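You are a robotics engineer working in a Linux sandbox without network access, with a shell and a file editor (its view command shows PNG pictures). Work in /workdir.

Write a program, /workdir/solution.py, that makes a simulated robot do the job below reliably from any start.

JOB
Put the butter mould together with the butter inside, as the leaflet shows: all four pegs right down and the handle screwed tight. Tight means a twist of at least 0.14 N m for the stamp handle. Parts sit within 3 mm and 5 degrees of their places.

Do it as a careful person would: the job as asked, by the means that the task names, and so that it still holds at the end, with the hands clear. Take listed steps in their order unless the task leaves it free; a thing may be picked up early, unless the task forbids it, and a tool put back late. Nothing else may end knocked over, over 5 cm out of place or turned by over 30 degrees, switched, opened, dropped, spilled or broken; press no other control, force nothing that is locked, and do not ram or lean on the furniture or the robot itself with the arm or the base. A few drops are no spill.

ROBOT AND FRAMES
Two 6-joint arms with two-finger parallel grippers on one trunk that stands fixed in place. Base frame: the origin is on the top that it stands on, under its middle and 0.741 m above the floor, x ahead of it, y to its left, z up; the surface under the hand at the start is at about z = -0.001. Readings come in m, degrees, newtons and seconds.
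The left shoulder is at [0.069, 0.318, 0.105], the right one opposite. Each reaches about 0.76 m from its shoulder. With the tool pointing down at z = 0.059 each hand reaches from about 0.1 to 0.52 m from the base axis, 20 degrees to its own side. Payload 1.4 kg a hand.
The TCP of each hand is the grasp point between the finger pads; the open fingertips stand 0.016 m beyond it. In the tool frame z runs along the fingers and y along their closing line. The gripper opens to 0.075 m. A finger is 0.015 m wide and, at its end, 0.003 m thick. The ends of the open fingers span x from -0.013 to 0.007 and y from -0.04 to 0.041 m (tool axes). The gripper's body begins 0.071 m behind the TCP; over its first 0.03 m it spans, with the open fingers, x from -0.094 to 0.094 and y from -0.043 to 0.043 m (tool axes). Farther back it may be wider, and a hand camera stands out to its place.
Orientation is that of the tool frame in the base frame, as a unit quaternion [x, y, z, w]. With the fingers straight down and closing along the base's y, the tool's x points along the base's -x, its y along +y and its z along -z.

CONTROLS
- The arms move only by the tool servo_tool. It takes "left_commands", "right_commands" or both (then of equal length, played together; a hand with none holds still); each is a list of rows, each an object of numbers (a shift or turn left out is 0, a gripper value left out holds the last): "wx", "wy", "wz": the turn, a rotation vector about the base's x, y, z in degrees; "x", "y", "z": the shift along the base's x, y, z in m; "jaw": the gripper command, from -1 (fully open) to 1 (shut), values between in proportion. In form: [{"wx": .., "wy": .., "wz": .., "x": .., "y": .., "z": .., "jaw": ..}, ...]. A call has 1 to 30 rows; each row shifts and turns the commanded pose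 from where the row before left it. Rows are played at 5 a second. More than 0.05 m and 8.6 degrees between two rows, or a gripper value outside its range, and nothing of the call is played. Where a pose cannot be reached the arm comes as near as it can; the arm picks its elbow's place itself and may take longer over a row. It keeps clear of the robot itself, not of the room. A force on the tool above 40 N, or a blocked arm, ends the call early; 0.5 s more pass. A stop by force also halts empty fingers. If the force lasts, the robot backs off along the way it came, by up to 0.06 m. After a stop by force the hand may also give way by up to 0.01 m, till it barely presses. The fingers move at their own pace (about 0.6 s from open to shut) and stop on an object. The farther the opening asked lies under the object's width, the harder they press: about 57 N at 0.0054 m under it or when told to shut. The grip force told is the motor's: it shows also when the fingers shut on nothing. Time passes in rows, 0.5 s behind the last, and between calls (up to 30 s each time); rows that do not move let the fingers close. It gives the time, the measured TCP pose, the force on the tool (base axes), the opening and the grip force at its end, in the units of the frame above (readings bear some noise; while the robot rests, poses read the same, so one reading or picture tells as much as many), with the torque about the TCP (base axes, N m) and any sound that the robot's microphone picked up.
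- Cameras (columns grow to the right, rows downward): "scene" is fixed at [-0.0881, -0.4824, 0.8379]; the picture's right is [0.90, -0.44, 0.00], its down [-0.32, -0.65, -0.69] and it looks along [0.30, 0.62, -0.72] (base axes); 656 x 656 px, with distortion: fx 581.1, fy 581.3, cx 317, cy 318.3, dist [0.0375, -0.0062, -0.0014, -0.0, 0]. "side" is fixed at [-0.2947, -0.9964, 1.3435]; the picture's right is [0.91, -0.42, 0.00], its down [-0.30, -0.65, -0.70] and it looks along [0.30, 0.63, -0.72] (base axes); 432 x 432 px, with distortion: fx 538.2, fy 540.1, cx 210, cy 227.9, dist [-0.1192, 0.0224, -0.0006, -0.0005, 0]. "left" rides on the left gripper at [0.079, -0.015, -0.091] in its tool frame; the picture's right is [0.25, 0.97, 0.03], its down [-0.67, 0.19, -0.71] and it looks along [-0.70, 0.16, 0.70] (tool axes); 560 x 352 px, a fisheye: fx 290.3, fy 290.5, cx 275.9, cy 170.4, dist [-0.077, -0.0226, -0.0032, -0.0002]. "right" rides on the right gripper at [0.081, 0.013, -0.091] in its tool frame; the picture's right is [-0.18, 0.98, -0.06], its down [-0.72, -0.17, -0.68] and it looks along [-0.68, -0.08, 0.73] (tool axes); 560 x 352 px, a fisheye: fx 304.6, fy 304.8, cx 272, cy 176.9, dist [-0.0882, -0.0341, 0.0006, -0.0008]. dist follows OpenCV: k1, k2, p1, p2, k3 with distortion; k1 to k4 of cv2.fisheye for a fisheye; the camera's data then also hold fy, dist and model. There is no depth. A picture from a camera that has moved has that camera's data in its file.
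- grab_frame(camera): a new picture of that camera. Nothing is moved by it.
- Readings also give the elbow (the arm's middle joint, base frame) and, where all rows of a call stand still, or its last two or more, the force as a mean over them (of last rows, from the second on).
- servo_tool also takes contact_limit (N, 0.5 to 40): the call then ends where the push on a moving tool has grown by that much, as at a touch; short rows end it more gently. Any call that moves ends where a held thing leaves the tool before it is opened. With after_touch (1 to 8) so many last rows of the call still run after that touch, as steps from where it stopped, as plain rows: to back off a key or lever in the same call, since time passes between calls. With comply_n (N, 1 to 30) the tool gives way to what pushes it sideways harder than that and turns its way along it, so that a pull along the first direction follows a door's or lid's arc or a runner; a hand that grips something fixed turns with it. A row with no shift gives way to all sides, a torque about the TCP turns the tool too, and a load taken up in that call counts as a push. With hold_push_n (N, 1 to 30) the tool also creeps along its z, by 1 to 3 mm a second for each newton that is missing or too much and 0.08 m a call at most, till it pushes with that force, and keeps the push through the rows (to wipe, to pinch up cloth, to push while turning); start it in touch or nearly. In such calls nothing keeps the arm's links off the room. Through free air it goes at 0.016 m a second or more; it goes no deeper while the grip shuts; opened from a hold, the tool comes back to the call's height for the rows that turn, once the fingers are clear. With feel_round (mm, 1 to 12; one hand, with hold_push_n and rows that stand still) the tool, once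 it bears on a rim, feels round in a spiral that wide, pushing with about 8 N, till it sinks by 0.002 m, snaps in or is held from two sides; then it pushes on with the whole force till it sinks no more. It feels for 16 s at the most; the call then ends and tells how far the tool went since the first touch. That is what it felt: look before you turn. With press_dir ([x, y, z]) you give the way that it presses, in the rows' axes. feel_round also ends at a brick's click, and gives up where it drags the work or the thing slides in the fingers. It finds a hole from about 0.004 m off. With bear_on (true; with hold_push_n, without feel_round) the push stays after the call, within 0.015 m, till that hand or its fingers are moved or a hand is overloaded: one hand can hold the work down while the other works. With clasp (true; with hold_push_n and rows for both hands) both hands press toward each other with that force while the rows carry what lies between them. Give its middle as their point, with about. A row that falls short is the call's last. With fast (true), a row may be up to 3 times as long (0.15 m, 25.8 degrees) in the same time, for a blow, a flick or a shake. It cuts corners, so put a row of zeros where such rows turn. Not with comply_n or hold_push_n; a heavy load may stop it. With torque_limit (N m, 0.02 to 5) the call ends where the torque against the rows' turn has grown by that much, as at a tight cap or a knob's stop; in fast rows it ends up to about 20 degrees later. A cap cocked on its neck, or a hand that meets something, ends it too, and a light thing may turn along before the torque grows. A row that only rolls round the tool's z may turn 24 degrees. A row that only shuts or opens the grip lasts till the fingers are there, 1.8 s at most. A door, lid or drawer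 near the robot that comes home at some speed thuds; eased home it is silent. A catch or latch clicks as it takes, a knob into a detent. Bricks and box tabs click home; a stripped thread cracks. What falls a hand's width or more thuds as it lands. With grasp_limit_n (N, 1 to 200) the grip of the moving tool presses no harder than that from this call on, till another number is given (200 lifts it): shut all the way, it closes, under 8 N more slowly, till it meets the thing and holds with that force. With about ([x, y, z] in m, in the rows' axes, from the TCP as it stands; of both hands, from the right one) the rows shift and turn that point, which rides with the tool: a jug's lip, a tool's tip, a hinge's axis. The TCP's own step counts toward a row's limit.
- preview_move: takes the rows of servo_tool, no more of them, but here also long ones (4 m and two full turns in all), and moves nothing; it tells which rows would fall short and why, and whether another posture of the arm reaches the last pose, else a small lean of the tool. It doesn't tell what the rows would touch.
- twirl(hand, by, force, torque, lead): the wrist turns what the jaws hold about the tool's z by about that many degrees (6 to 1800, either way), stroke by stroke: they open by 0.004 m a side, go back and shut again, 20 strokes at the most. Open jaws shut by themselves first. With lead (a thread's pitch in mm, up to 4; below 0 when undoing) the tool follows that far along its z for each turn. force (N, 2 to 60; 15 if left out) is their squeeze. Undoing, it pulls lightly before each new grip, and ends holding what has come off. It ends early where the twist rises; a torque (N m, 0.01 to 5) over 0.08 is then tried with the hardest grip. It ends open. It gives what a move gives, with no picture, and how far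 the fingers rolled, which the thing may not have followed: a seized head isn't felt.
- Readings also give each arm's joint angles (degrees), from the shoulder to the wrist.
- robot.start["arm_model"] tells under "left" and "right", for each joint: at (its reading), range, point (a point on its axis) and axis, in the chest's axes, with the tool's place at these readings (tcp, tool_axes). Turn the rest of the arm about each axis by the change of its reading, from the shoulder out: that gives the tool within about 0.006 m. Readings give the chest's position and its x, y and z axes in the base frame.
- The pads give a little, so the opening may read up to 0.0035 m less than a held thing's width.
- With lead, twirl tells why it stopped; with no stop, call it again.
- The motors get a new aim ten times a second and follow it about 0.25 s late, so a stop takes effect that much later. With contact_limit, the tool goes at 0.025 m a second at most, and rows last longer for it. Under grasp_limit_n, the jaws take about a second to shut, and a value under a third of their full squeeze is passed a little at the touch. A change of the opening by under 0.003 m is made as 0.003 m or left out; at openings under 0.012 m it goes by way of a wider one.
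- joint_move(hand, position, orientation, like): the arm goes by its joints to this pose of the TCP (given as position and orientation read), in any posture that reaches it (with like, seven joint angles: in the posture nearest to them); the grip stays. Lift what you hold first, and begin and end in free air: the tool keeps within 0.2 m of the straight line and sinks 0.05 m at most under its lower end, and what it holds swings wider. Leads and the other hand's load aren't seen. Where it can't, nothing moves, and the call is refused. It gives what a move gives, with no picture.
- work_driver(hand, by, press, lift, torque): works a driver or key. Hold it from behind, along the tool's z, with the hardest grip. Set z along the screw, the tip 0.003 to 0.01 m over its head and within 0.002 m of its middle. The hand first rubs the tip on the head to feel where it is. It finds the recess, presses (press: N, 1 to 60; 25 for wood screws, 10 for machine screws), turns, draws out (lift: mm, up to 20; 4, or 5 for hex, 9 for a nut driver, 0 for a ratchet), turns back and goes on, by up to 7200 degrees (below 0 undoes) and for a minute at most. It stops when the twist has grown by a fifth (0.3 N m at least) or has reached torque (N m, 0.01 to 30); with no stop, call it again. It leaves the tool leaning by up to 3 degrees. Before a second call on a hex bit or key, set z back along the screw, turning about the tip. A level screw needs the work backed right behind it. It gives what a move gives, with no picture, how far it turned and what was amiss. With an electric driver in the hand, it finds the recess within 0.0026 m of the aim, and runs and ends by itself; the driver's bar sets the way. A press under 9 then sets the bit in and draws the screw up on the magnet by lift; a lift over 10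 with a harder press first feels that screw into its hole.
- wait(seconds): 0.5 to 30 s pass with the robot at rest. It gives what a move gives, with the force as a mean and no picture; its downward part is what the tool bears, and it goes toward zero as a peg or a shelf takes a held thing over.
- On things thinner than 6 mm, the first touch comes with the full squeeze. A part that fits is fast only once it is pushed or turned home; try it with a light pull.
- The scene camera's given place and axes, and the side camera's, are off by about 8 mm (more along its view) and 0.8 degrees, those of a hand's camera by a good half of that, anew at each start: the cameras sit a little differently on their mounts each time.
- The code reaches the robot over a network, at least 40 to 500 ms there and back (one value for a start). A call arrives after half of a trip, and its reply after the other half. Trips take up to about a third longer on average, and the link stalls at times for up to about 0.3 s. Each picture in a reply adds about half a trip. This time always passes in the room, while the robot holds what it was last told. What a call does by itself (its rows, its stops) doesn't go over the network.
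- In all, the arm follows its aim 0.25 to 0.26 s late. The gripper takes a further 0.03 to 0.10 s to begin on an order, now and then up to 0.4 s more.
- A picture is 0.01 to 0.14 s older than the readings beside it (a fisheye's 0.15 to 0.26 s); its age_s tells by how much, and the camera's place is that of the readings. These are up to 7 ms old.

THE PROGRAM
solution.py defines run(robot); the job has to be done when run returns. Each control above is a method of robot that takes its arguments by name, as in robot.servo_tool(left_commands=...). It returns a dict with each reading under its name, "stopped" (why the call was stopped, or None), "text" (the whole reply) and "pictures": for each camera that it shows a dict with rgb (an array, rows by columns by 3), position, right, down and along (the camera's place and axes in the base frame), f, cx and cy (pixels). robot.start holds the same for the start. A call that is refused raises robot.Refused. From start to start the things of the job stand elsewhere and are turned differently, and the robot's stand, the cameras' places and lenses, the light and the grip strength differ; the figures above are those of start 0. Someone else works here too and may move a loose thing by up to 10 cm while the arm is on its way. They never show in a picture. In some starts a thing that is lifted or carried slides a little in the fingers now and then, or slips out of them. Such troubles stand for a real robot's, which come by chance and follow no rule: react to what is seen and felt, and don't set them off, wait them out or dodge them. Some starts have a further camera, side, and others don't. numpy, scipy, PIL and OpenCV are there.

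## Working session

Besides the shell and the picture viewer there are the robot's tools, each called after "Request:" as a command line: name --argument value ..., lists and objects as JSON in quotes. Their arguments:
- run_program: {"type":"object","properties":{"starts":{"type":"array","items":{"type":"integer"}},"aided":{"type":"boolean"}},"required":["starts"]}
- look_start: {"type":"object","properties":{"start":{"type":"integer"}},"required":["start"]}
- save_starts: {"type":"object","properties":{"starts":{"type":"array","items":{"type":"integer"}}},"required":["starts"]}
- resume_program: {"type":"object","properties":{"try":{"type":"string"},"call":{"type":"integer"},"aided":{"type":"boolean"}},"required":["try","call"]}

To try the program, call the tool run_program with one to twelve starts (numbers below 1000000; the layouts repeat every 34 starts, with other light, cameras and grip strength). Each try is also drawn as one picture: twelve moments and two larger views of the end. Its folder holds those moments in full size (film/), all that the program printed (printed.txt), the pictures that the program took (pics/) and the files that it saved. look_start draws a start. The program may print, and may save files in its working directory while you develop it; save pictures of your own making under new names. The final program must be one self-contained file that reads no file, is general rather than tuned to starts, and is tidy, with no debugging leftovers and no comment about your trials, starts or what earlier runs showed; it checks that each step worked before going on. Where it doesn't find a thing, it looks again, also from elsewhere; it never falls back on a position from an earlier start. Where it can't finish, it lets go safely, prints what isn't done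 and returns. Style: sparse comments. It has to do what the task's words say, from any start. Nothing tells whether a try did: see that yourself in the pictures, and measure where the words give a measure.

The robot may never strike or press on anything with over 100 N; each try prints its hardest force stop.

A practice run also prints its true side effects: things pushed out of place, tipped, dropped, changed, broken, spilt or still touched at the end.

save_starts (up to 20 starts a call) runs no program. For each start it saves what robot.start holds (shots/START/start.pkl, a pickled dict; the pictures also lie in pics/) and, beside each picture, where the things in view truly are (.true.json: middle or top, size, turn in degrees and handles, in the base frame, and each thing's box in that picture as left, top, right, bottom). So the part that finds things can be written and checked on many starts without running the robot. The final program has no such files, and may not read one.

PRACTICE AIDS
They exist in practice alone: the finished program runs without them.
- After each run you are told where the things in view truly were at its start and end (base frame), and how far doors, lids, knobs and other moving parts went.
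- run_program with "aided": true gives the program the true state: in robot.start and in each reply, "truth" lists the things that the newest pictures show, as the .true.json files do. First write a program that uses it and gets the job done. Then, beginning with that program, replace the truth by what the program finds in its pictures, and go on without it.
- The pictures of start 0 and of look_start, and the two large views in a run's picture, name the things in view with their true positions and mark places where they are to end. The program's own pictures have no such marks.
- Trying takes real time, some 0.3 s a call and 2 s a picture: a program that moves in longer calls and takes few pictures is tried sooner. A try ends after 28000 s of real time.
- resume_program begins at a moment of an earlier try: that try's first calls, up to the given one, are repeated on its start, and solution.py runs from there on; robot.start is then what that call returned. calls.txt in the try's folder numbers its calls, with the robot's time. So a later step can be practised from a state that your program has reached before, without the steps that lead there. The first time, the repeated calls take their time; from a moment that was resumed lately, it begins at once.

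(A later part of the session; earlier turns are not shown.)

```bash
cd /workdir && cat src/k_plan.py; cat src/z_dev.py
```

```text
# ---------------------------------------------------------------- choosing a hand and a grasp

ASKEW = 100  # the cost of a grasp that is only good for moving a part to a better place


def holds(points, tilts, skews=(0,), cost=0):
    """Grasps at points of a part, the better points first, tilted about the closing line and skewed across it."""
    return [(point, skew, tilt, cost + rank / 2 + (point[0] / 45) ** 4 + abs(skew) / 3)
            for rank, point in enumerate(points) for skew in skews for tilt in tilts]


class Handling:
    """How a kind of part is taken. Grasps are tool poses in the part's frame; turns leave the part as it is."""

    def __init__(self, size, weight, draw, options, step=180, symmetry=None, tilt=(0, 20), flip=None):
        self.size, self.weight, self.draw, self.symmetry = size, weight, draw, symmetry or step
        flips = [pose()] + ([pose(Z * flip, rot(X * 180))] if flip else [])
        self.turns = np.array([F @ turn(Z * a) for F in flips for a in range(0, 360, self.symmetry)])
        grasps, costs = [], []
        for F, a, (point, skew, lean, cost) in itertools.product(flips, range(0, 360, step), options):
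            end_on = np.exp(-((lean + 42) / 16) ** 2) * (self.symmetry < 180)  # the camera looks along a round part
            grasps.append(F @ turn(Z * a) @ pose(point, rot(X * skew) @ rot(Y * lean) @ DOWN) @ pose(-PAD))
            costs.append(cost + ((lean - tilt[0]) / tilt[1]) ** 2 + 8 * end_on)
        self.grasps, self.costs = np.array(grasps), np.array(costs)

    def width(self, grasp):
        """The opening at which the fingers hold the part."""
        return np.round(self.size[0] * norm(grasp[..., :2, 1]) + self.size[1] * abs(grasp[..., 2, 1]))


EDGEWISE = (holds([(x, -4.5, 32) for x in (35, 10, 47, -25)], (0, 15, 30), [90], ASKEW)
            + holds([(x, -7, 32) for x in (35, 10, 47, -25)], (0, -20, -40), [90], ASKEW + 2))
CROSSWISE = [hold for x, tilts in ((4, (90, 110, 130)), (-4, [-90]), (-6.3, (-110, -130)))
             for hold in holds([(x, 0, z) for z in (50, 38, 63)], tilts, cost=ASKEW)]
HANDLING = {
    "long side": Handling((14, 64), 0.8, 16, holds([(-18, 0, 44), (5, 0, 44), (30, 0, 44), (-44, 0, 48), (-66, 0, 36)],
                                                   range(-60, 41, 10)) + EDGEWISE, flip=64),
    "end piece": Handling((12, 64), 0.55, 16, holds([(-8, 0, 47), (-16, 0, 50), (4, 0, 48), (56, 0, 50), (-56, 0, 52)],
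                                                    range(-60, 31, 10)) + EDGEWISE, flip=64),
    "peg": Handling((14, 0), 0.05, 34, holds([(0, 0, 60)], range(-60, 41, 10)) + holds([(6.3, 0, 57)], (50, 60), cost=3)
                    + holds([(-2.5, 0, 55)], (-50, -60, -68), cost=3) + CROSSWISE, 30, tilt=(-2, 16)),
    "peg holder": Handling((50, 0), 2, 4, holds([(x, 0, 26) for x in (0, -46, 46)], range(-30, 31, 10))),
    "butter": Handling((52, 28), 2.2, 10, holds([(0, 0, 35)], range(-50, 31, 10))
                       + holds([(0, 0, 27)], range(-50, 31, 10), (-10, 10, -20, 20), ASKEW), tilt=(-10, 9)),
    "stamp": Handling((12, 0), 0.6, 10, holds([(0, 0, 26.5)], range(-50, 31, 10)), 30, 180, (0, 17)),
    "handle": Handling((34, 11), 0.2, 10, holds([(0, 0, 36)], range(-135, 136, 5))
                       + holds([(0, 0, 36)], range(-135, 136, 5), (-25, 25, -45, 45), ASKEW), 30, tilt=(0, 45)),
}

# For each kind: how far out it meets the rim, how well it is aimed, how it may lie once seated, and how it has to.
FITS = {
    "long side": (11.5, (0.9, 0.5, 1.2, 1.5, 1, 0.4), (3, 0.7, 0.1, 0.3, 0.1, 0.6), (6, 2.5, 2, 3, 2, 2.5)),
    "end piece": (34, (1.5, 0.8, 0.5, 0.6, 1.5, 0.7), (3, 0.8, 0.1, 0.1, 0.3, 1.5), (2.5, 2.5, 2, 2, 3, 3)),
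    "peg": (30, (0.5, 0.5, 1, 1.2, 1.2, 10), (0.5, 0.5, 0.2, 1, 1, 0), (2.5, 2.5, 2, 5, 5, 180)),
    "butter": (54, (0.6, 0.5, 2, 1, 1.2, 1), (1.5, 1.5, 0.2, 0.2, 0.2, 1.5), (6, 6, 4, 6, 5, 6)),
    "stamp": (10, (0.5, 0.6, 1.2, 1.5, 1.2, 0.5), (1.5, 1.5, 0.2, 0.3, 0.3, 2), (3.5, 3.5, 2.5, 4, 3, 4.5)),
    "handle": (5.5, (0.5, 0.5, 1, 1.5, 1.5, 10), (0.5, 0.5, 0.5, 1, 1, 0), (2.5, 2.5, 3, 6, 6, 180)),
    "table": (0, (4, 4, 2, 2, 2, 6), None, None),
}
AIMS = np.mgrid[-4.5:4.6:0.25, -3:3.1:0.25].reshape(2, -1).T  # along and across the line of sight


class Seat:
    """A place for a kind of part on a base, or on the table. The part comes from the side that way points to."""

    def __init__(self, kind, base, T, way=Z, part=None):
        self.kind, self.base, self.T, self.way, self.part = kind, base, T, way, part
        self.rim, self.aim, self.spread, self.allowed = FITS[kind if base else "table"]
        self.root, self.via, self.filled = base and base.root(), self, False
        self.bias = np.zeros(3)  # what touch has shown the pictures to be off by
        self.beyond = 2.5 if way[2] else 3.5  # how far past the seat a push is aimed
        self.outward = X * np.sign(T[0, 3]) * (kind == "peg" and base is not None)  # away from the end piece
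        self.blocked = []  # where the part has met the rim
        self.fall = 40 if base and kind == "butter" else 0  # the fingers do not fit in beside the butter

    def frame(self):
        return self.base.world() if self.base else pose()

    def tool(self, shift, lean=0 * Z):
        return self.frame() @ pose(self.T[:3, 3] + self.bias + shift, rot(lean) @ self.T[:3, :3]) @ inv(self.part.T)

    def miss(self):
        T = inv(self.frame()) @ self.part.world()
        return np.r_[T[:3, 3] - self.T[:3, 3], rotvec(T[:3, :3] @ self.T[:3, :3].T)]

    def out(self):
        return self.miss()[:3] @ self.way

    def aside(self):
        return self.miss()[:3] - self.way * self.out() - self.bias

    def entered(self):
        upright, twisted = norm(self.miss()[3:5]) < 12, HANDLING[self.kind].symmetry == 180 and abs(self.miss()[5]) > 20
        return -8 < self.out() < max(self.rim - 3, 4) and norm(self.aside()) < 7 and upright and not twisted

    def sight(self):
        """From the hand's camera to the part that the hand holds."""
        arm = self.part.parent
        return (self.part.world() - arm.world() @ arm.mount)[:3, 3] @ self.frame()[:3, :3]

    def likeliest(self):
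        """The best aim that is left. The pictures are least sure along the line of sight."""
        across, scale = unit(np.cross(self.way, self.sight())), 0.4 if self.fall else 1
        aims = scale * AIMS @ (np.cross(across, self.way), across)
        odds = np.exp(-0.5 * norm(AIMS / (2.1, 1.2)) ** 2) * (aims[:, 2] > -0.5)
        for spot in self.blocked:
            odds *= 1 - 0.7 * np.exp(-(norm(aims - spot) / 1.5 / scale) ** 4)
        return aims[odds.argmax()]

    def drifts(self):
        """The poses to which a side or an end piece may have slid."""
        if self.kind == "long side":
            return [pose(X * shift) @ self.T for shift in range(-24, 25, 6)]
        return [pose(self.way * shift) @ self.T @ turn(Z * yaw) for shift in range(0, 31, 6) for yaw in (0, -6, 6)]

    def snagged(self):
        """The butter tips in the fingers where an end of it meets the rim. The aim then shifts away from that end."""
        tipped = np.sign(self.miss()[4]) if self.fall and abs(self.miss()[4]) > 6 else 0
        self.bias[0] = np.clip(self.bias[0] + 1.8 * tipped, -3.6, 3.6)
        return tipped != 0


def from_feet(points):
    """How far points are from the feet of the arms and of the pole."""
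    return np.min([norm((points - foot)[..., :2]) for foot in (Z, *FOOT.values())], 0)


def edgewise(grasp):
    return abs(grasp[..., 2, 1]) > 0.9


def upward(tool):
    """The steepest way along the pads."""
    return unit(Z - tool[..., :3, 1] * tool[..., 2:3, 1])


def lifted(tool, by):
    tool = tool.copy()
    tool[..., :3, 3] += by * upward(tool)
    return tool


class Planner(Lookout):
    def __init__(self, robot):
        super().__init__(robot)
        self.daring = 0  # how much of its margin round things the hand gives up

    def strains(self, arm, part, tools, shifts, opening, beside=None):
        """The cost of each tool pose, moved through these shifts; infinite where it cannot be done."""
        cost, most = np.zeros(len(tools)), min(1 + self.daring / 2, 4) if part.kind == "butter" else 4
        postures = [arm.solve(pose(shift) @ tools) for shift in shifts]
        for q in postures:
            spare = arm.spare(q)
            lean = (0.5 - spare[:, 3]).clip(0, most)  # leaning the tool a little relieves the wrist
            spare = (spare + np.outer(lean, np.eye(6)[3])) / (6, 6, 6, 3, 10, 6)
            strain = ((2 - spare).clip(0) ** 2).sum(1) / 2 + (q[:, 4] / 45) ** 2 + 4 * lean
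            cost += np.where(spare.min(1) > 0.15, strain, np.inf)
        beside = self.other(arm).parking if beside is None else beside
        for q, margin in zip(postures + [None], (0, 0, 10)):
            able = np.isfinite(cost)
            if able.any():
                q = q[able] if not margin else arm.reach(lifted(tools[able], 60))
                room = self.clearance(arm, q, opening, [part], beside=beside) - margin + self.daring
                cramped = (1 - arm.own_room(q, *arm.balls(q, opening)) / 25).clip(0) ** 2 * 8
                cost[able] += np.where(room > 0, (1 - room / 6).clip(0) ** 2 * 4 + cramped, np.inf)
        return cost / len(shifts)

    def grasps(self, arm, part, at, beside=None):
        """The different grasps by which an arm can take a part from a pose, and their costs."""
        how = HANDLING[part.kind]
        tools, openings = at @ how.grasps, how.width(how.grasps) + 8
        usable = (abs(tools[:, 2, 1]) < (0.72 if part.kind in PLATES else 0.35)) & (tools[:, 2, 2] < -0.3)
        cost = np.full(len(tools), np.inf)
        for opening in np.unique(openings[usable]):
            chosen = usable & (openings == opening)
            cost[chosen] = self.strains(arm, part, tools[chosen], [0 * Z, how.draw * Z], opening, beside)
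        alike = (cost + how.costs).reshape(len(how.turns), -1)
        best = (alike.argmin(0) * alike.shape[1] + np.arange(alike.shape[1]))[np.isfinite(alike.min(0))]
        return how.grasps[best], alike.ravel()[best]

    def carry(self, arm, part, grasps, costs, seat):
        """The cheapest way for one arm to bring a part to a seat: cost, grasp, the part's turn."""
        how, frame = HANDLING[part.kind], seat.frame()
        if not len(grasps):
            return np.inf, None, None
        tools = (frame @ seat.T @ how.turns[:, None] @ grasps).reshape(-1, 4, 4)
        shifts = np.outer((seat.fall, seat.rim + 4), frame[:3, :3] @ seat.way)
        cost = self.strains(arm, part, tools, shifts, how.size[0] + 6)
        if seat.outward.any():  # a peg has to pass over the end piece
            q = arm.solve(pose(Z * 56) @ tools)
            cost -= arm.spare(q)[:, 3].clip(None, 0) * np.where(q[:, 1] < -20, 1.2, 0.3)
        sunk = ((grasps @ arm.mount)[:, 2, 3] < -21) & bool(seat.base)  # the camera would not see over the walls
        cost = cost.reshape(len(how.turns), -1) + np.where(edgewise(grasps) | sunk, np.inf, costs * (1 if seat.base else 0.3))
        turned, grasp = np.unravel_index(cost.argmin(), cost.shape)
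        far = norm(FOOT[arm.hand] - tools[0, :3, 3])
        unsteady = far / 300 + (max(far - 380, 0) / 40) ** 2 * (seat.fall > 0)
        return cost.min() + unsteady, grasps[grasp], how.turns[turned]

    def direct(self, part, at, seat):
        """The cheapest way for either arm to bring a part from a pose to a seat: cost, grasp, arm."""
        options = [(*self.carry(arm, part, *self.grasps(arm, part, at), seat)[:2], arm) for arm in self.tuned]
        cost, grasp, arm = min(options, key=lambda option: option[0])
        return cost if cost < ASKEW else np.inf, grasp, arm

    def allot(self, seats):
        """Shares out the loose parts among seats of a kind so that none is hard to do. Gives the first seat's."""
        parts = [t for t in self.things if t.kind == seats[0].kind and t.root() is not self.board]
        if len(parts) == 1:
            return parts[0]
        costs = np.array([[min(self.direct(part, part.world(), seat)[0], 50) for part in parts] for seat in seats])
        return parts[linear_sum_assignment(costs ** 2)[1][0]]

    def free_spots(self, part, count=8):
        spots = np.mgrid[140:500:30, -330:331:30, 0:1].reshape(3, -1).T.astype(float)
        room = self.distance(spots + Z * 10, [part], table=False) - part.shape.radius
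        room = np.minimum(room, from_feet(spots) - 170)
        merit = np.where(room > 8, np.minimum(room, 60) - norm(spots - (300, 0, 0)) / 8, -np.inf)
        for _ in range(count):
            if np.isfinite(merit.max()):
                yield spots[merit.argmax()]
                merit[norm(spots - spots[merit.argmax()]) < 85] = -np.inf

    def stopover(self, part, choices, seat):
        """The best place on the table for changing the grasp, given each arm's grasps: cost, grasp, arm, place."""
        best = np.inf, None, None, None
        for spot, rest in itertools.product(self.free_spots(part), RESTS[part.kind]):
            for yaw in range(0, HANDLING[part.kind].symmetry if rest[2, 2] > 0.9 else 360, 30):
                place = Seat(part.kind, None, flat(*spot, yaw) @ rest, part=part)
                cost, grasp, arm = min(((*self.carry(arm, part, *hold, place)[:2], arm) for arm, hold in choices.items()),
                                       key=lambda option: option[0])
                if cost < best[0]:
                    cost += min(1.5 * self.direct(part, place.T, seat)[0], 60 + norm(spot - (300, 0, 0)) / 10)
                if cost < best[0]:
                    best = cost, grasp, arm, place
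        return best

    def meeting(self, giver, seat):
        """The best posture in which to hold out a part to the other hand, and that hand's grasp."""
        part, taker, best = giver.held, self.other(giver), (np.inf, None, None)
        places = np.array([flat(x, y, 210, yaw) @ turn(X * lean) @ pose(-part.shape.centre) for x, y, yaw, lean in
                           itertools.product((230, 330), (-90, 0, 90), range(0, 360, 30), (0, -35, 35, 180, -145, 145))])
        postures = giver.solve(places @ inv(part.T))
        able = np.flatnonzero(giver.spare(postures).min(1) > 8)
        for k in able[self.clearance(giver, postures[able], 75, load=giver.cargo(), beside=taker.parking) > 35]:
            grasps, costs = self.grasps(taker, part, places[k], postures[k])
            costs = costs + (postures[k, 4] / 45) ** 2
            if costs.min(initial=ASKEW) < min(best[0], ASKEW):
                onward = self.carry(taker, part, grasps, costs, seat)[:2], (costs.min() + 25, grasps[costs.argmin()])
                best = min([best] + [(*option, postures[k]) for option in onward], key=lambda option: option[0])
        if taker not in self.tuned or best[1] is None:
            raise Trouble(f"the {part.kind} cannot be set upright")
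        return best[2], best[1]


# ================================================================ development only
import pickle, time, traceback
np.set_printoptions(precision=1, suppress=True, linewidth=200)
D = type("D", (), dict(pics=[], matches=[], calls=0, clock=0, truth=None, moves=[], out=None, states={}, forces=[], scene=None))


def log(*a):
    D.out = D.out or open("dev.txt", "w")
    print(f"[{D.calls} {D.clock:.0f}s p{len(D.pics) - 1} m{len(D.matches) - 1}]", *a, file=D.out, flush=True)


class Spy:
    def __init__(s, robot):
        s.r, s.start, s.Refused = robot, robot.start, robot.Refused

    def __getattr__(s, name):
        def f(**k):
            r = getattr(s.r, name)(**k)
            D.calls += 1
            D.clock = r.get("clock", D.clock)
            if name == "grab_frame":
                D.truth = r.get("truth")
                d = dict(r["pictures"][k["camera"]], truth=D.truth, camera=k["camera"])
                r["pictures"][k["camera"]]["index"] = len(D.pics)
                D.pics.append(dict(d, rgb=cv2.imencode(".jpg", np.asarray(d["rgb"]), [1, 97, cv2.IMWRITE_JPEG_SAMPLING_FACTOR, cv2.IMWRITE_JPEG_SAMPLING_FACTOR_444])[1]))
            else:
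                D.forces.append((D.calls, r.get("left_force"), r.get("right_force"), r.get("left_torque"), r.get("right_torque")))
                odd = [l for l in r["text"].splitlines() if not l.startswith(("clock", "left_", "right_", "chest", "left joints", "right joints"))]
                if odd or r.get("stopped"):
                    log("SAYS", name, odd, r.get("stopped"))
            return r
        return f


_view, _match, _follow, _step = View.__init__, Match.__init__, Arm.follow, Arm.step


def view_init(s, data, arms, arm=None):
    _view(s, data, arms, arm)
    s.index = data.get("index")
    if s.index is not None:
        D.pics[s.index]["arms"] = [(a.read, a.way, a.width, a.q) for a in arms]


def match_init(s, view, things, spreads, doubt, reaches, guesses=()):
    things = list(things)
    _match(s, view, things, spreads, doubt, reaches, guesses)
    D.matches.append(dict(pic=view.index, mount=view.mount(), tool=view.slack @ view.unslacked(), width=getattr(view, "width", None), doubt=doubt, reaches=reaches, slack=s.slack.T,
                          things=[(t.kind, things.index(t.parent) if t.parent in things else -1 if t.parent is None else -2, s.nodes[t].parent.prior @ s.nodes[t].T, s.pose(t), t in spreads, spreads.get(t), s.nodes[t].support, s.nodes[t].count) for t in things]))


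def follow(s, path, *a, **k):
    q = s.q
    ok = _follow(s, path, *a, **k)
    D.moves.append(("follow", s.hand, D.calls, q, np.array(path), s.q, s.angles(s.command), s.reply[s.hand + "_force"], a, k))
    return ok


def step(s, change, *a, **k):
    q = s.q
    ok = _step(s, change, *a, **k)
    D.moves.append(("step", s.hand, D.calls, q, change, s.q, s.angles(s.command), s.reply[s.hand + "_force"], a, k))
    return ok


View.__init__, Match.__init__, Arm.follow, Arm.step = view_init, match_init, follow, step


def checkpoint(job, tag):
    idx = lambda p: -1 if p is None else job.things.index(p) if isinstance(p, Thing) else p.hand
    D.states[D.calls] = dict(arms=[{k: getattr(a, k) for k in ("errors", "slack", "way", "doubt", "load", "mount", "command", "grip_width", "grasp", "shy", "parking")} for a in job.arms],
                             tuned=[a.hand for a in job.tuned], walls=job.walls, things=[(t.kind, t.T, idx(t.parent), {k: v for k, v in vars(t).items() if k not in ("kind", "T", "parent", "shape")}) for t in job.things])
    log("CHECKPOINT", tag)


def restore(job, S):
    for a, d in zip(job.arms, S["arms"]):
        vars(a).update(d)
        a.note(a.reply)
    job.walls = S["walls"]
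    job.tuned = [a for a in job.arms if a.hand in S["tuned"]]
    job.things = [Thing(k, T) for k, T, *_ in S["things"]]
    for t, (_, _, p, more) in zip(job.things, S["things"]):
        vars(t).update(more)
        t.parent = None if p == -1 else job.arms[HANDS.index(p)] if p in HANDS else job.things[p]
        if p in HANDS:
            t.parent.held = t
    job.board = next(t for t in job.things if t.kind == "board")


def resumed(job, seat):
    if not RESUME or getattr(D, "live", 0):
        return False
    for t in job.things:
        if t.kind == seat.kind and t.parent is seat.base and norm((t.T - seat.T)[:3, 3]) < 25:
            seat.part, seat.filled = t, True
            job.seats.append(seat)
            return True
    D.live = 1
    seat.part = next((a.held for a in job.arms if a.held), None)


NAMES = {'board': 'mould board', 'rack': 'slotted holder', 'butter': 'butter block', 'stamp': 'butter stamp', 'handle': 'stamp handle', 'tile': 'butter tile', 'jar': 'stoneware jar'}


def error(thing, seat=None):
    """truth minus estimate; with a seat, in the board's frame"""
    def near(t):
        c = [(np.array(u["centre"]) * 1000, u) for u in D.truth or [] if u["name"] == NAMES.get(t.kind, t.kind)]
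        return min(c, key=lambda p: norm(p[0] - t.centre())) if c else (None, None)
    D.z = next((u["foot_top_z"][0] * 1000 for u in D.truth or [] if u["name"] == "mould board"), getattr(D, "z", 0))
    p, u = near(thing)
    if p is None:
        return ""
    if seat and seat.base and near(seat.root)[0] is not None:
        b, v = near(seat.root)
        yaw = v["yaw"] + 180 * round((heading(seat.root.T[:, 0]) - v["yaw"]) / 180)
        p = apply(inv(flat(*b[:2], D.z, yaw)), p)
        return "true %s t%d err %s" % (p, u["tilt"], p - apply(inv(seat.root.T), thing.centre()))
    return "err %s" % (p - Z * D.z - thing.centre())


def verdict(robot):
    T = robot.grab_frame(camera="scene").get("truth")
    if not T:
        return
    b = next(u for u in T if u["name"] == "mould board")
    B = flat(b["centre"][0] * 1000, b["centre"][1] * 1000, b["foot_top_z"][0] * 1000, b["yaw"])
    goal = {"long side": (0, 36.7, 52, 0), "end piece": (61, 0, 52, 90), "peg": (75.6, 36.7, 68, None), "butter block": (0, 0, 52, 0), "butter stamp": (0, 0, 90, 0), "stamp handle": (0, 0, 116, None)}
    out = []
    for u in T:
        if u["name"] in goal:
            g = goal[u["name"]]
            out.append("%s %.1f/%d" % (u["name"].split()[-1], norm(abs(apply(inv(B), np.array(u["centre"]) * 1000)) - g[:3]), max(u["tilt"], 0 if g[3] is None else abs((u["yaw"] - b["yaw"] - g[3] + 90) % 180 - 90))))
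    log("VERDICT", ", ".join(out))


_run = run


def run(robot):
    t0 = time.process_time()
    try:
        robot = Spy(robot)
        if RESUME:
            D.calls, S = pickle.loads(RESUME)
            Job.survey = lambda job: restore(job, S)
        (experiment or _run)(robot)
        verdict(robot)
    except Exception:
        log(traceback.format_exc())
        print("CRASH", traceback.format_exc()[-300:])
    finally:
        log("END cpu %.0f" % (time.process_time() - t0))
        pickle.dump(dict(pics=D.pics, matches=D.matches, moves=D.moves, states=D.states, forces=D.forces), open("log.pkl", "wb"))


RESUME = experiment = None
```

```bash
cd /workdir && cat t50.py; cat dev.py; cat dv.sh sm.sh; cat ed.py; ls runs | tail -15
```

```text
from dev import *
import re
np.set_printoptions(precision=2)
scenes=[]
for d in sorted(glob.glob('runs/022*')+glob.glob('runs/019*')):
    txt=open(d+'/dev.txt').read()
    if 'CHECKPOINT screw' not in txt: continue
    r=Run(d[5:]);t0=txt[txt.index('PLAN handle'):]
    ks=[int(k) for k in re.findall(r'm(\d+)\] (?:settled.*t[01] err|RESULT handle)',t0)][:2]+[int(k) for k in re.findall(r'm(\d+)\] stroke',t0)][::5]+[int(k) for k in re.findall(r'm(\d+)\] CREEP',t0)][:2]
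    for k in ks:
        M=r.matches[k]
        if M['doubt'] is None: continue
        T=r.pics[M['pic']]['truth'];h=[u for u in T if u['name']=='stamp handle'];b=[u for u in T if u['name']=='mould board']
        if not h or not b or h[0]['tilt']>1: continue
        pic,ns=r.nodes(k);g=lambda n:[x for x in ns if getattr(x,'name','')==n][0]
        H,B=g('handle'),g('board');E=inv(B.seen())@H.seen();c=apply(E,25.5*Z)
        if [t for t in M['things'] if t[0]=='board'][0][7]<50: continue
        z=(h[0]['centre'][2]-b[0]['centre'][2])*1000+15-25.5
        N=named('handle',B,pose((c[0],c[1],z)),SHAPES['handle'],spread=(1,1,.25,.5,.5,.01))
        for n in ns: n.traced=False
        scenes.append((pic,[n for n in ns if n is not H]+[N]))
    print(d,len(scenes),h[0]['size'],end='; ')
pickle.dump(len(scenes),open('/tmp/n','wb'))
def build(p): return {'handle':Shape([lathe([(p['r0'],p['z0']),(p['r1'],3),(p['r2'],p['z2'])],'pale'),lathe([(p['r2'],p['z2']),(p['r3'],27.7),(p['r4'],37.3),(p['r5'],46),(p['r6'],p['z6'])],'pale')])}
par=dict(r0=13.9,z0=0,r1=13.8,r2=10.9,z2=17.6,r3=16.3,r4=17.1,r5=15.1,r6=9,z6=50.4)
pfit(scenes,build,par,{'bias':.001,'r1':.01,'r0':.3})
mont([draw(*scenes[i],2,3)[::-1,::-1][150:550,350:750] for i in range(0,len(scenes),len(scenes)//8)][:8],4,'/workdir/pics/m.png',flip=False)
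import pickle,sys,os,glob,json
exec(open('/workdir/src/a_geom.py').read())
from mont import mont
np.set_printoptions(precision=2,suppress=True,linewidth=170)
def rays(pic,uv):
    K=np.array([[pic.scale[0],0,pic.middle[0]],[0,pic.scale[1],pic.middle[1]],[0,0,1]])
    uv=np.asarray(uv,float).reshape(-1,1,2)
    p=(cv2.fisheye.undistortPoints(uv,K,pic.dist) if pic.fisheye else cv2.undistortPoints(uv,K,pic.dist))[:,0]
    return unit(np.c_[p,np.ones(len(p))])
def rectify(pic,T,xr,yr,res):
    "T: plane pose in camera"
    xs=np.arange(xr[0],xr[1],res);ys=np.arange(yr[1],yr[0],-res)
    G=np.stack([*np.meshgrid(xs,ys),np.zeros((len(ys),len(xs)))],-1)
    uv,ok=pic.project(apply(T,G))
    return cv2.remap(pic.rgb,uv.astype(np.float32),None,cv2.INTER_CUBIC)
def ticks(im,xr,yr,res,step=5):
    im=im.copy()
    for x in range(int(np.ceil(xr[0]/step))*step,int(xr[1]),step):
        for y in range(int(np.ceil(yr[0]/step))*step,int(yr[1]),step):
            u,v=int(round((x-xr[0])/res)),int(round((yr[1]-y)/res))
            cv2.circle(im,(u,v),1,(0,255,255) if x%(2*step)==0 and y%(2*step)==0 else (0,90,255),-1)
            if x%(2*step)==0: cv2.putText(im,str(x),(u-8,10),0,.35,(255,255,255))
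            if y%(2*step)==0: cv2.putText(im,str(y),(0,v+4),0,.35,(255,255,255))
    return im
def readT(r,h): return pose(np.array(r[h+'_position'])*1000,Rotation.from_quat(r[h+'_orientation']).as_matrix())
exec(open('/workdir/src/c_fit.py').read())
def draw(pic,nodes,scale=2,step=3):
    im=cv2.resize(pic.rgb,None,fx=scale,fy=scale,interpolation=cv2.INTER_CUBIC)
    for n in nodes:
        if n.shape:
            P,_,o,_=trace(pic,n,nodes,step)
            for (u,v),k in zip(pic.project(P)[0],o):
                cv2.circle(im,(int(((u+.5)*scale-.5)*16),int(((v+.5)*scale-.5)*16)),10,(0,0,255) if not n.traced else (255,0,255) if k else (0,255,255),-1,cv2.LINE_AA,4)
    return im
def load(run): return pickle.load(open(f'runs/{run}/log.pkl','rb'))[0]
def tpose(e,name,i=0):
    t=[t for t in e['truth'] if t['name']==name][i]
    return flat(t['centre'][0]*1000,t['centre'][1]*1000,t['foot_top_z'][0]*1000,t['yaw'])
import scipy.sparse as sp, scipy.sparse.linalg as spl
_S=Shape.__init__
def _init(self,solids,marks=()):
    _S(self,solids,marks);self.allp=np.vstack([self.points,*marks])
Shape.__init__=_init
def pfit(scenes,build,par,sig,reaches=(5,3,3,3),verbose=True):
    """scenes: (picture,nodes); node.name selects the shape from build(par). Shared Node objects share poses. 'bias' px: shift of edges toward the dark side"""
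    par0=dict(par);keys=[k for k in par if sig.get(k,3)>0]
    free=[]
    for _,ns in scenes:
        free+=[n for n in ns if n.spread is not None and not any(n is m for m in free)]
    col={id(n):len(keys)+1+6*i for i,n in enumerate(free)};N=len(keys)+1+6*len(free)
    for reach in reaches:
        S=build(par);dS={}
        for k in keys:
            S2=build({**par,k:par[k]+.01})
            for nm in S: dS.setdefault(nm,[]).append((S2[nm].allp-S[nm].allp)/.01)
        dS={k:np.array(v) for k,v in dS.items()}
        idx={nm:norm(S[nm].ends[:,:,None]-S[nm].allp).argmin(-1) for nm in S}
        Js=[];PL=[];W=[]
        for pic,ns in scenes:
            for n in ns:
                if getattr(n,'name',None) in S: n.shape=S[n.name]
            for n in ns:
                if not(n.shape and n.traced): continue
                P,Nn,o,e=trace(pic,n,ns)
                if len(P)<2: continue
                pl,w=find_edges(pic,P,Nn,reach);pull=Nn*(pic.f/norm(P))[:,None]
                J=np.zeros((len(P),N),np.float32)
                v=pic.sample(pic.smooth,unit(P)[:,None]+np.array([-2,2.])[:,None]*Nn[:,None]/pic.f)[0].mean(-1)
                J[:,len(keys)]=(v[:,0]-v[:,1])/(v[:,0]+v[:,1]+10)
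                for a in n.chain():
                    if a.spread is not None:
                        T=a.seen();c=col[id(a)];J[:,c:c+3]=pull@T[:3,:3];J[:,c+3:c+6]=np.cross(P-T[:3,3],pull)@T[:3,:3]*RAD
                if getattr(n,'name',None) in S and keys:
                    T=n.seen();Pl=apply(inv(T),P);a,b=n.shape.ends[e,0],n.shape.ends[e,1];t=(norm(Pl-a)/norm(b-a))[:,None]
                    ii=idx[n.name][e];D=dS[n.name][:,ii[:,0]]*(1-t)+dS[n.name][:,ii[:,1]]*t
                    J[:,:len(keys)]=np.einsum('kni,ni->nk',D,pull@T[:3,:3])
                Js.append(sp.csr_matrix(J));PL.append(pl);W.append(w*np.where(o,1,.6)[:,None])
        J=sp.vstack(Js).astype(float);PL=np.vstack(PL);W=np.vstack(W)
        st=np.r_[[sig.get(k,3) for k in keys],sig.get('bias',1),np.concatenate([n.spread for n in free])]**-2.
        home=np.r_[[par0[k]-par[k] for k in keys],0,np.concatenate([offset(n.T,n.prior) for n in free])]
        d=np.zeros(N)
        for width in np.geomspace(reach/2,max(reach/6,.6),6):
            miss=PL-(J@d)[:,None];sh=W*np.exp(-.5*(miss/width)**2);sh/=sh.sum(1,keepdims=True)+.15
            tr=sh.sum(1)/(1+width**2);aim=(sh*PL).sum(1)/(sh.sum(1)+1e-9)
            H=(J.T@J.multiply(tr[:,None])).toarray()+np.diag(st);d=np.linalg.solve(H,J.T@(tr*aim)+st*home)
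        for i,k in enumerate(keys): par[k]+=d[i]
        for n in free: n.T=n.T@twist(d[col[id(n)]:col[id(n)]+6])
        if verbose: print('reach',reach,'n',len(aim),'share %.2f rms %.2f bias %.2f'%(sh.sum(1).mean(),np.sqrt((tr*(aim-J@d)**2).sum()/tr.sum()),d[len(keys)]))
    err=np.sqrt(np.diag(np.linalg.inv(H)))
    if verbose: print(', '.join(f'{k}={par[k]:.2f}({err[i]:.2f})' for i,k in enumerate(keys)))
    return par
def named(name,*a,**k):
    n=Node(*a,**k);n.name=name;return n
exec(open('/workdir/src/b_shapes.py').read())
BOARD=SHAPES["board"]
def gripper0(tool,w,traced=False):
    return [Node(tool,pose(),PALM,traced=False)]+[Node(tool,pose(Y*s*w/2),FINGERS[s],traced=traced,margin=0 if traced else 1.5) for s in(-1,1)]
def mount(L,h):
    E=[e for e in L if e['tag']=='jaw' and e['cam']==h]
    A=[inv(Picture(e['pic']).pose)@readT(e['r'],h) for e in L if e['cam']==h]
    T=A[0]@twist(np.median([offset(A[0],a) for a in A],0))
    t=Node(None,T,spread=(4,.25));sc=[(Picture(e['pic']),[t]+gripper0(t,e['r'][h+'_width']*1000,True)) for e in E]
    fit(*sc[-1],reaches=(30,20,10,5));pfit(sc,lambda p:{},{},{'bias':.01},verbose=False)
    return T,t.T
exec(open('/workdir/src/d_kin.py').read())
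def canon(j,h):
    m=1 if h=='left' else -1
    return np.array([-m*j[0],j[1],j[3]-90,j[4]-90,m*(j[5]-90),m*j[6]])
NAMES={'mould board':'board','slotted holder':'rack','butter block':'butter','butter stamp':'stamp','stamp handle':'handle','butter tile':'tile','stoneware jar':'jar'}
def shot(s): return pickle.load(open(f'/workdir/shots/{s}/start.pkl','rb'))
from lay import truth
def true_things(tr):
    out=[]
    for t in tr:
        n=NAMES.get(t['name'],t['name'])
        if n not in SHAPES: continue
        T=flat(t['centre'][0]*1000,t['centre'][1]*1000,t['foot_top_z'][0]*1000,t['yaw'])
        if n=='handle' and t['tilt']>45: T=flat(*np.array(t['centre'])*1000,t['yaw'])@turn(X*85)@pose(-Z*25.5)
        out.append((n,T,t['tilt']))
    return out
for f in ('e_arm','g_scene','h_search'): exec(open(f'/workdir/src/{f}.py').read())
class Fake:
    def __init__(s,start): s.start=start
class Run:
    def __init__(s,name):
        s.dir=glob.glob(f'/workdir/runs/{name}')[0];s.__dict__.update(pickle.load(open(s.dir+'/log.pkl','rb')))
    def pic(s,i):
        d=s.pics[i];return Picture(dict(d,rgb=cv2.imdecode(d['rgb'],1)))
    def nodes(s,k,after=True):
        m=s.matches[k];tool=Node(None,inv(m['mount']));w=Node(Node(tool,m['slack'] if after else pose()),inv(m['tool']));ns=[]
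        for kind,p,T0,T1,tr,sp,su,ct in m['things']: ns.append(named(kind,None,T1 if after else T0,SHAPES[kind],traced=tr))
        for n,t in zip(ns,m['things']): n.parent=w if t[1]==-1 else tool if t[1]==-2 else ns[t[1]]
        return s.pic(m['pic']),ns+(gripper(tool,m['width']) if m['width'] is not None else [])
def log(*a): pass
def error(*a): return ""
for f in sorted(glob.glob('/workdir/src/[i-y]_*.py')): exec(open(f).read())
def replay_views(r,s,n=10):
    sc=Lookout(Fake(shot(s)));views=[]
    for i in range(n):
        d=dict(r.pics[i],rgb=cv2.imdecode(r.pics[i]['rgb'],1))
        for a,(read,way,w,q) in zip(sc.arms,d['arms']): a.read,a.way,a.width=read,way,w;a.motors=a.angles(read)
        views.append(View(d,sc.arms,next((a for a in sc.arms if a.hand==d['camera']),None)))
    return sc,views
def sub(f,a,b):
    f=glob.glob(f'/workdir/src/{f}_*.py')[0];s=open(f).read();assert s.count(a)==1,(f,a,s.count(a));open(f,'w').write(s.replace(a,b))
class FakeView:
    def __init__(s,r,k):
        m=r.matches[k];s.picture=r.pic(m['pic']);s.arm=Arm.__new__(Arm);s.arm.mount=m['mount'];s.slack=pose();s.T=m['tool'];s.width=m['width'];s.paints=None;s.postures=[]
        s.arm.world=lambda:s.slack@s.T
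    def mount(s): return s.arm.mount
    def unslacked(s): return s.T
    def eye(s): return s.slack@s.T@s.arm.mount
def rebuild(r,k):
    "view, things (at their fitted poses, with their priors), spreads"
    m=r.matches[k];v=FakeView(r,k);ts=[Thing(t[0],t[2]) for t in m['things']];sp={}
    for t,d in zip(ts,m['things']):
        t.parent=None if d[1]==-1 else v.arm if d[1]==-2 else ts[d[1]]
        if t.parent: t.T=d[3]
        if d[4]: sp[t]=d[5]
    return v,ts,sp
def board_truth(r,p,board):
    b=next(u for u in r.pics[p]['truth'] if u['name']=='mould board')
    yaw=b['yaw']+180*round((heading(board.T[:,0])-b['yaw'])/180)
    return flat(b['centre'][0]*1000,b['centre'][1]*1000,b['foot_top_z'][0]*1000,yaw)
def job_at(r,call):
    "a Job as at the last checkpoint before a call"
    s=int(r.dir.split('start')[-1]);job=Job(Fake(shot(s%34)));S=r.states[max(c for c in r.states if c<=call)]
    for a,d in zip(job.arms,S["arms"]): vars(a).update(d);a.note(a.reply)
    job.tuned=[a for a in job.arms if a.hand in S["tuned"]];job.things=[Thing(k,T) for k,T,*_ in S["things"]]
    for t,(_,_,p,more) in zip(job.things,S["things"]):
        vars(t).update(more);t.parent=None if p==-1 else job.arms[HANDS.index(p)] if p in HANDS else job.things[p]
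        if p in HANDS: t.parent.held=t
    job.board=next(t for t in job.things if t.kind=="board");return job
# dv.sh RUN from to [width]
awk -v a=$2 -v b=$3 '{n=substr($1,2)+0; if(n>=a&&n<=b) print}' runs/$1/dev.txt | grep -vE "${5:-  push|CHECKPOINT}" | sed -E 's/ +/ /g; s/\[ /[/g; s/ \]/]/g; s/ [0-9]+s p/ p/' | cut -c1-${4:-200}
for d in runs/$1; do echo "== $d"; grep -E "TROUBLE|LOST|SAYS|NOWAY|MEET|VERDICT|RESULT.*False|TAKEN|NUDGE|Traceback|END" $d/dev.txt | sed -E 's/ +/ /g; s/VERDICT//' | cut -c1-${2:-170} | awk -v n=${3:-14} '{a[NR]=$0} END{for(i=1;i<=NR;i++) if(i<=n||i>NR-2) print a[i]; if(NR>n+2) print "...",NR}'; done
import glob
def sub(f,a,b):
    f=glob.glob(f'/workdir/src/{f}_*.py')[0];s=open(f).read();assert s.count(a)==1,(f,a,s.count(a));open(f,'w').write(s.replace(a,b))
def between(f,a,b,new):
    f=glob.glob(f'/workdir/src/{f}_*.py')[0];s=open(f).read();assert s.count(a)==1,(f,a,s.count(a));i=s.index(a);j=s.index(b,i) if b else len(s);open(f,'w').write(s[:i]+new+s[j:])
021_start20
021_start3
021_start7
022_start0
022_start14
022_start17
022_start19
022_start21
022_start25
022_start27
022_start28
022_start31
022_start32
022_start4
022_start7
```

```bash
cd /workdir && sed -i "s/    print(d,len(scenes),h\[0\]\['size'\],end='; ')/    pass/" t50.py && time python3 t50.py 2>&1 | tail -8
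```

```text
reach 5 n 6845 share 0.70 rms 0.54 bias 0.00
reach 3 n 6922 share 0.67 rms 0.46 bias 0.00
reach 3 n 6875 share 0.67 rms 0.45 bias 0.00
reach 3 n 6862 share 0.67 rms 0.45 bias 0.00
r0=14.19(0.04), z0=0.35(0.14), r1=13.80(0.01), r2=12.79(0.12), z2=19.92(0.35), r3=16.57(0.04), r4=17.51(0.02), r5=16.01(0.03), r6=10.06(2.26), z6=50.82(1.72)
real	0m4.262s
user	0m4.278s
sys	0m0.268s
```

```bash
cd /workdir && sh dv.sh 022_start31 385 450 210
```

```text
[386 p96 m339] look 0.84 slack [-0.4 0.1 -0. -0. -0.1 -0.] | board 0.90/146 [-0.3 -0.3 0. -0. 0. 0.] | peg 0.64/35 [1.2 0.6 0.1 0.5 -1.1 0.]
[389 p97 m340] look 0.83 slack [-0.1 -0.5 0.1 0.3 0.1 0.] | board 0.84/144 [-0.3 0.4 -0. 0. 0. 0.1] | peg 0.68/30 [-1.1 -0.7 0.1 -0.6 0.9 -0.]
[389 p97 m340] settled [0.8 -2.7 34.8 -0.3 1.5 -0.5] true [77.2 33.6 102.] t2 err [1.2 0.4 -0.8]
[397 p97 m340] settled [0.5 -0.5 32.9 0.3 1.5 1.5] [0. 0. 0.]
[399 p98 m341] look 0.84 slack [0. -0.2 -0. 0. 0.1 0.1] | board 0.85/146 [-0.1 0.2 -0. 0. -0. -0.1] | peg 0.48/27 [-0.1 -0.1 -0.1 -0.1 0.2 -0.]
[399 p98 m359] slide? peg 0.48 -> 0.69 [-0.9 -0.4 1.1 -0.9 1.6 -0.] 
[399 p98 m359] pecked [-0.8 0.5 24.4 2.6 3. 1.4] [-0.5 1.8 0.] [-0.1, -1.7, -0.4] true [76.9 35.8 92.] t4 err [1.5 0.2 -0.3]
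[402 p98 m359] pushed [0. -0.3 1.2 -0.5 -0.1 0.1]
[407 p99 m360] look 0.87 slack [0. 0.1 0. 0. -0. -0.] | board 0.91/131 [0.9 -0.8 0. 0. 0. 0.3] | peg 0.74/31 [0.1 0.4 -0. 0.3 0.5 -0.]
[407 p99 m360] RESULT peg True 0.74/31 [-0.3 -0. -0. 0.3 0.5 -0.] true [76. 36.2 68.] t0 err [1.7 0.4 -0.]
[409 p100 m361] look 0.91 slack [-0. 0.2 -0.9 -0.1 0.1 0.] | board 0.87/139 [-2.2 -0. 0. -0. -0. -0.2] | peg 0.83/19 [-0. 0.1 -0.2 0.1 -0.1 -0.] | peg 0.81/17 [0.3 -0. -0. -0.3 0. -0.] | peg 0.80/16 [-0. 0. -0.
[409 p100 m361] CREEP [-0.8 -0.8 -1.5 -0.5] ['[', '-1.'] ['[', '0.'] ['[-62.', '0.2'] ['[61.1', '0.1']
[409 p100 m361] PLAN butter right tilt 10 cost 0.8 direct
[411 p101 m362] look 0.96 slack [-0. -0. 0.1 0. 0.1 -0.] | butter 0.96/100 [-0.7 0.2 -0.6 0. -0. 0.2]
[411 p101 m362] part 0.96/100 err [-0.9 0.9 -1.5]
[413 p102 m363] look 0.97 slack [0. 0.1 0.6 -0. -0. 0.1] | butter 0.97/121 [-0.1 -0.1 -0.6 -0. 0. -0.2]
[413 p102 m363] part 0.97/121 err [-1.1 0.9 -1.]
[421 p102 m363] soft 51.1 0.1
[423 p102 m363] soft 49.0 0.1
[425 p102 m363] soft 49.0 0.1
[427 p102 m363] soft 48.099999999999994 0.0
[429 p102 m363] soft 49.0 0.0
[431 p102 m363] soft 49.0 0.0
[431 p102 m363] gripped 49.0 0.0 [-0.4 0.4 0.5 -0.1 -0.2 -0.2]
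[432 p102 m363] LOST butter
[435 p103 m375] find butter True 0.87+0.90 [468.8 -266.8 18.6] right err [-3.8 0.8 3.4]
[437 p104 m387] find butter True 0.97+0.78 [468.6 -269.4 12.8] right err [-3.6 3.4 9.2]
[437 p104 m387] PLAN butter right tilt 10 cost 0.8 direct
[439 p105 m388] look 0.74 slack [-0.5 -0.1 -0.2 -0. -0.1 -0.] | butter 0.74/118 [-7.3 1.9 1.1 -0. 0. 0.8]
[439 p105 m388] part 0.74/118 err [-5.5 10.8 8.1]
[441 p106 m389] look 0.78 slack [0.3 0.5 -0.4 -0. -0. 0.1] | butter 0.78/123 [0.4 -0.5 0.4 -0. 0. -0.2]
[441 p106 m389] part 0.78/123 err [-5.8 10.2 7.7]
[448 p106 m389] soft 51.1 0.0
[450 p106 m389] soft 49.0 0.1
```

```bash
cd /workdir && ls runs/022_start31; cat runs/022_start31/printed.txt | head; sed -n 412,433p runs/022_start31/calls.txt | cut -c1-200; grep -h "soft" runs/022*/dev.txt | cut -c1-80 | head -60
```

```text
calls.txt
dev.txt
film
film.png
log.pkl
pics
printed.txt
solution.py
Giving up: the butter does not stay in its place.
Not done: butter not in its place, stamp not in its place, handle not in its place, handle not tight.
412 848.7 s servo_tool
413 848.8 s grab_frame
414 849.8 s servo_tool
415 852.2 s servo_tool
416 853.5 s servo_tool
417 854.9 s servo_tool
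418 856.3 s servo_tool
419 857.6 s servo_tool
420 858.8 s servo_tool
421 861.2 s servo_tool
422 862.4 s servo_tool
423 864.3 s servo_tool
424 865.5 s servo_tool
425 867.4 s servo_tool
426 868.6 s servo_tool
427 870.8 s servo_tool
428 871.9 s servo_tool
429 873.9 s servo_tool
430 875.0 s servo_tool
431 877.4 s servo_tool
432 879.7 s servo_tool
433 880.9 s servo_tool
[394 814s p99 m265] soft 49.8 4.9
[446 967s p106 m478] soft 51.0 2.2
[448 971s p106 m478] soft 49.9 4.3
[563 1230s p118 m285] soft 50.2 4.2
[387 807s p94 m233] soft 49.8 4.6
[449 955s p103 m477] soft 50.0 4.0
[370 954s p94 m359] soft 51.2 1.9
[372 958s p94 m359] soft 50.0 4.0
[392 1002s p97 m362] soft 50.3 2.6
[394 1006s p97 m362] soft 50.2 4.0
[414 844s p100 m347] soft 51.2 1.4
[416 847s p100 m347] soft 49.6 5.6
[421 861s p102 m363] soft 51.1 0.1
[423 864s p102 m363] soft 49.0 0.1
[425 867s p102 m363] soft 49.0 0.1
[427 871s p102 m363] soft 48.099999999999994 0.0
[429 874s p102 m363] soft 49.0 0.0
[431 877s p102 m363] soft 49.0 0.0
[448 902s p106 m389] soft 51.1 0.0
[450 905s p106 m389] soft 49.0 0.1
[452 908s p106 m389] soft 49.0 0.0
[454 911s p106 m389] soft 49.2 0.1
[456 914s p106 m389] soft 49.2 0.0
[458 918s p106 m389] soft 49.2 0.0
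[473 941s p110 m415] soft 51.1 0.2
[475 944s p110 m415] soft 51.1 0.2
[477 948s p110 m415] soft 49.2 0.0
[479 951s p110 m415] soft 49.2 0.1
[481 954s p110 m415] soft 48.300000000000004 0.5
[483 958s p110 m415] soft 46.9 2.9
[501 994s p114 m441] soft 50.8 0.2
[503 997s p114 m441] soft 50.8 0.0
[505 1000s p114 m441] soft 49.0 0.2
[507 1003s p114 m441] soft 49.0 0.1
[509 1006s p114 m441] soft 49.0 0.0
[511 1010s p114 m441] soft 49.0 0.0
[530 1041s p118 m467] soft 49.9 0.2
[532 1044s p118 m467] soft 49.0 0.0
[534 1048s p118 m467] soft 49.0 0.1
[536 1051s p118 m467] soft 49.0 0.0
[538 1054s p118 m467] soft 49.0 0.1
[540 1058s p118 m467] soft 49.0 0.0
[556 1082s p122 m493] soft 52.0 0.0
[558 1085s p122 m493] soft 49.0 0.1
[560 1088s p122 m493] soft 50.8 0.1
[562 1092s p122 m493] soft 48.099999999999994 1.0
[564 1095s p122 m493] soft 49.0 0.0
[566 1098s p122 m493] soft 49.0 0.2
[584 1132s p126 m519] soft 49.9 0.0
[586 1135s p126 m519] soft 49.0 0.8
[588 1138s p126 m519] soft 49.0 0.1
[590 1141s p126 m519] soft 49.0 0.1
[592 1144s p126 m519] soft 49.0 0.0
[594 1147s p126 m519] soft 49.0 0.1
[613 1181s p130 m545] soft 49.9 0.1
[615 1184s p130 m545] soft 49.0 0.1
[617 1188s p130 m545] soft 49.0 0.0
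[619 1191s p130 m545] soft 49.0 0.0
[621 1194s p130 m545] soft 49.0 0.2
[623 1198s p130 m545] soft 49.0 0.0
```

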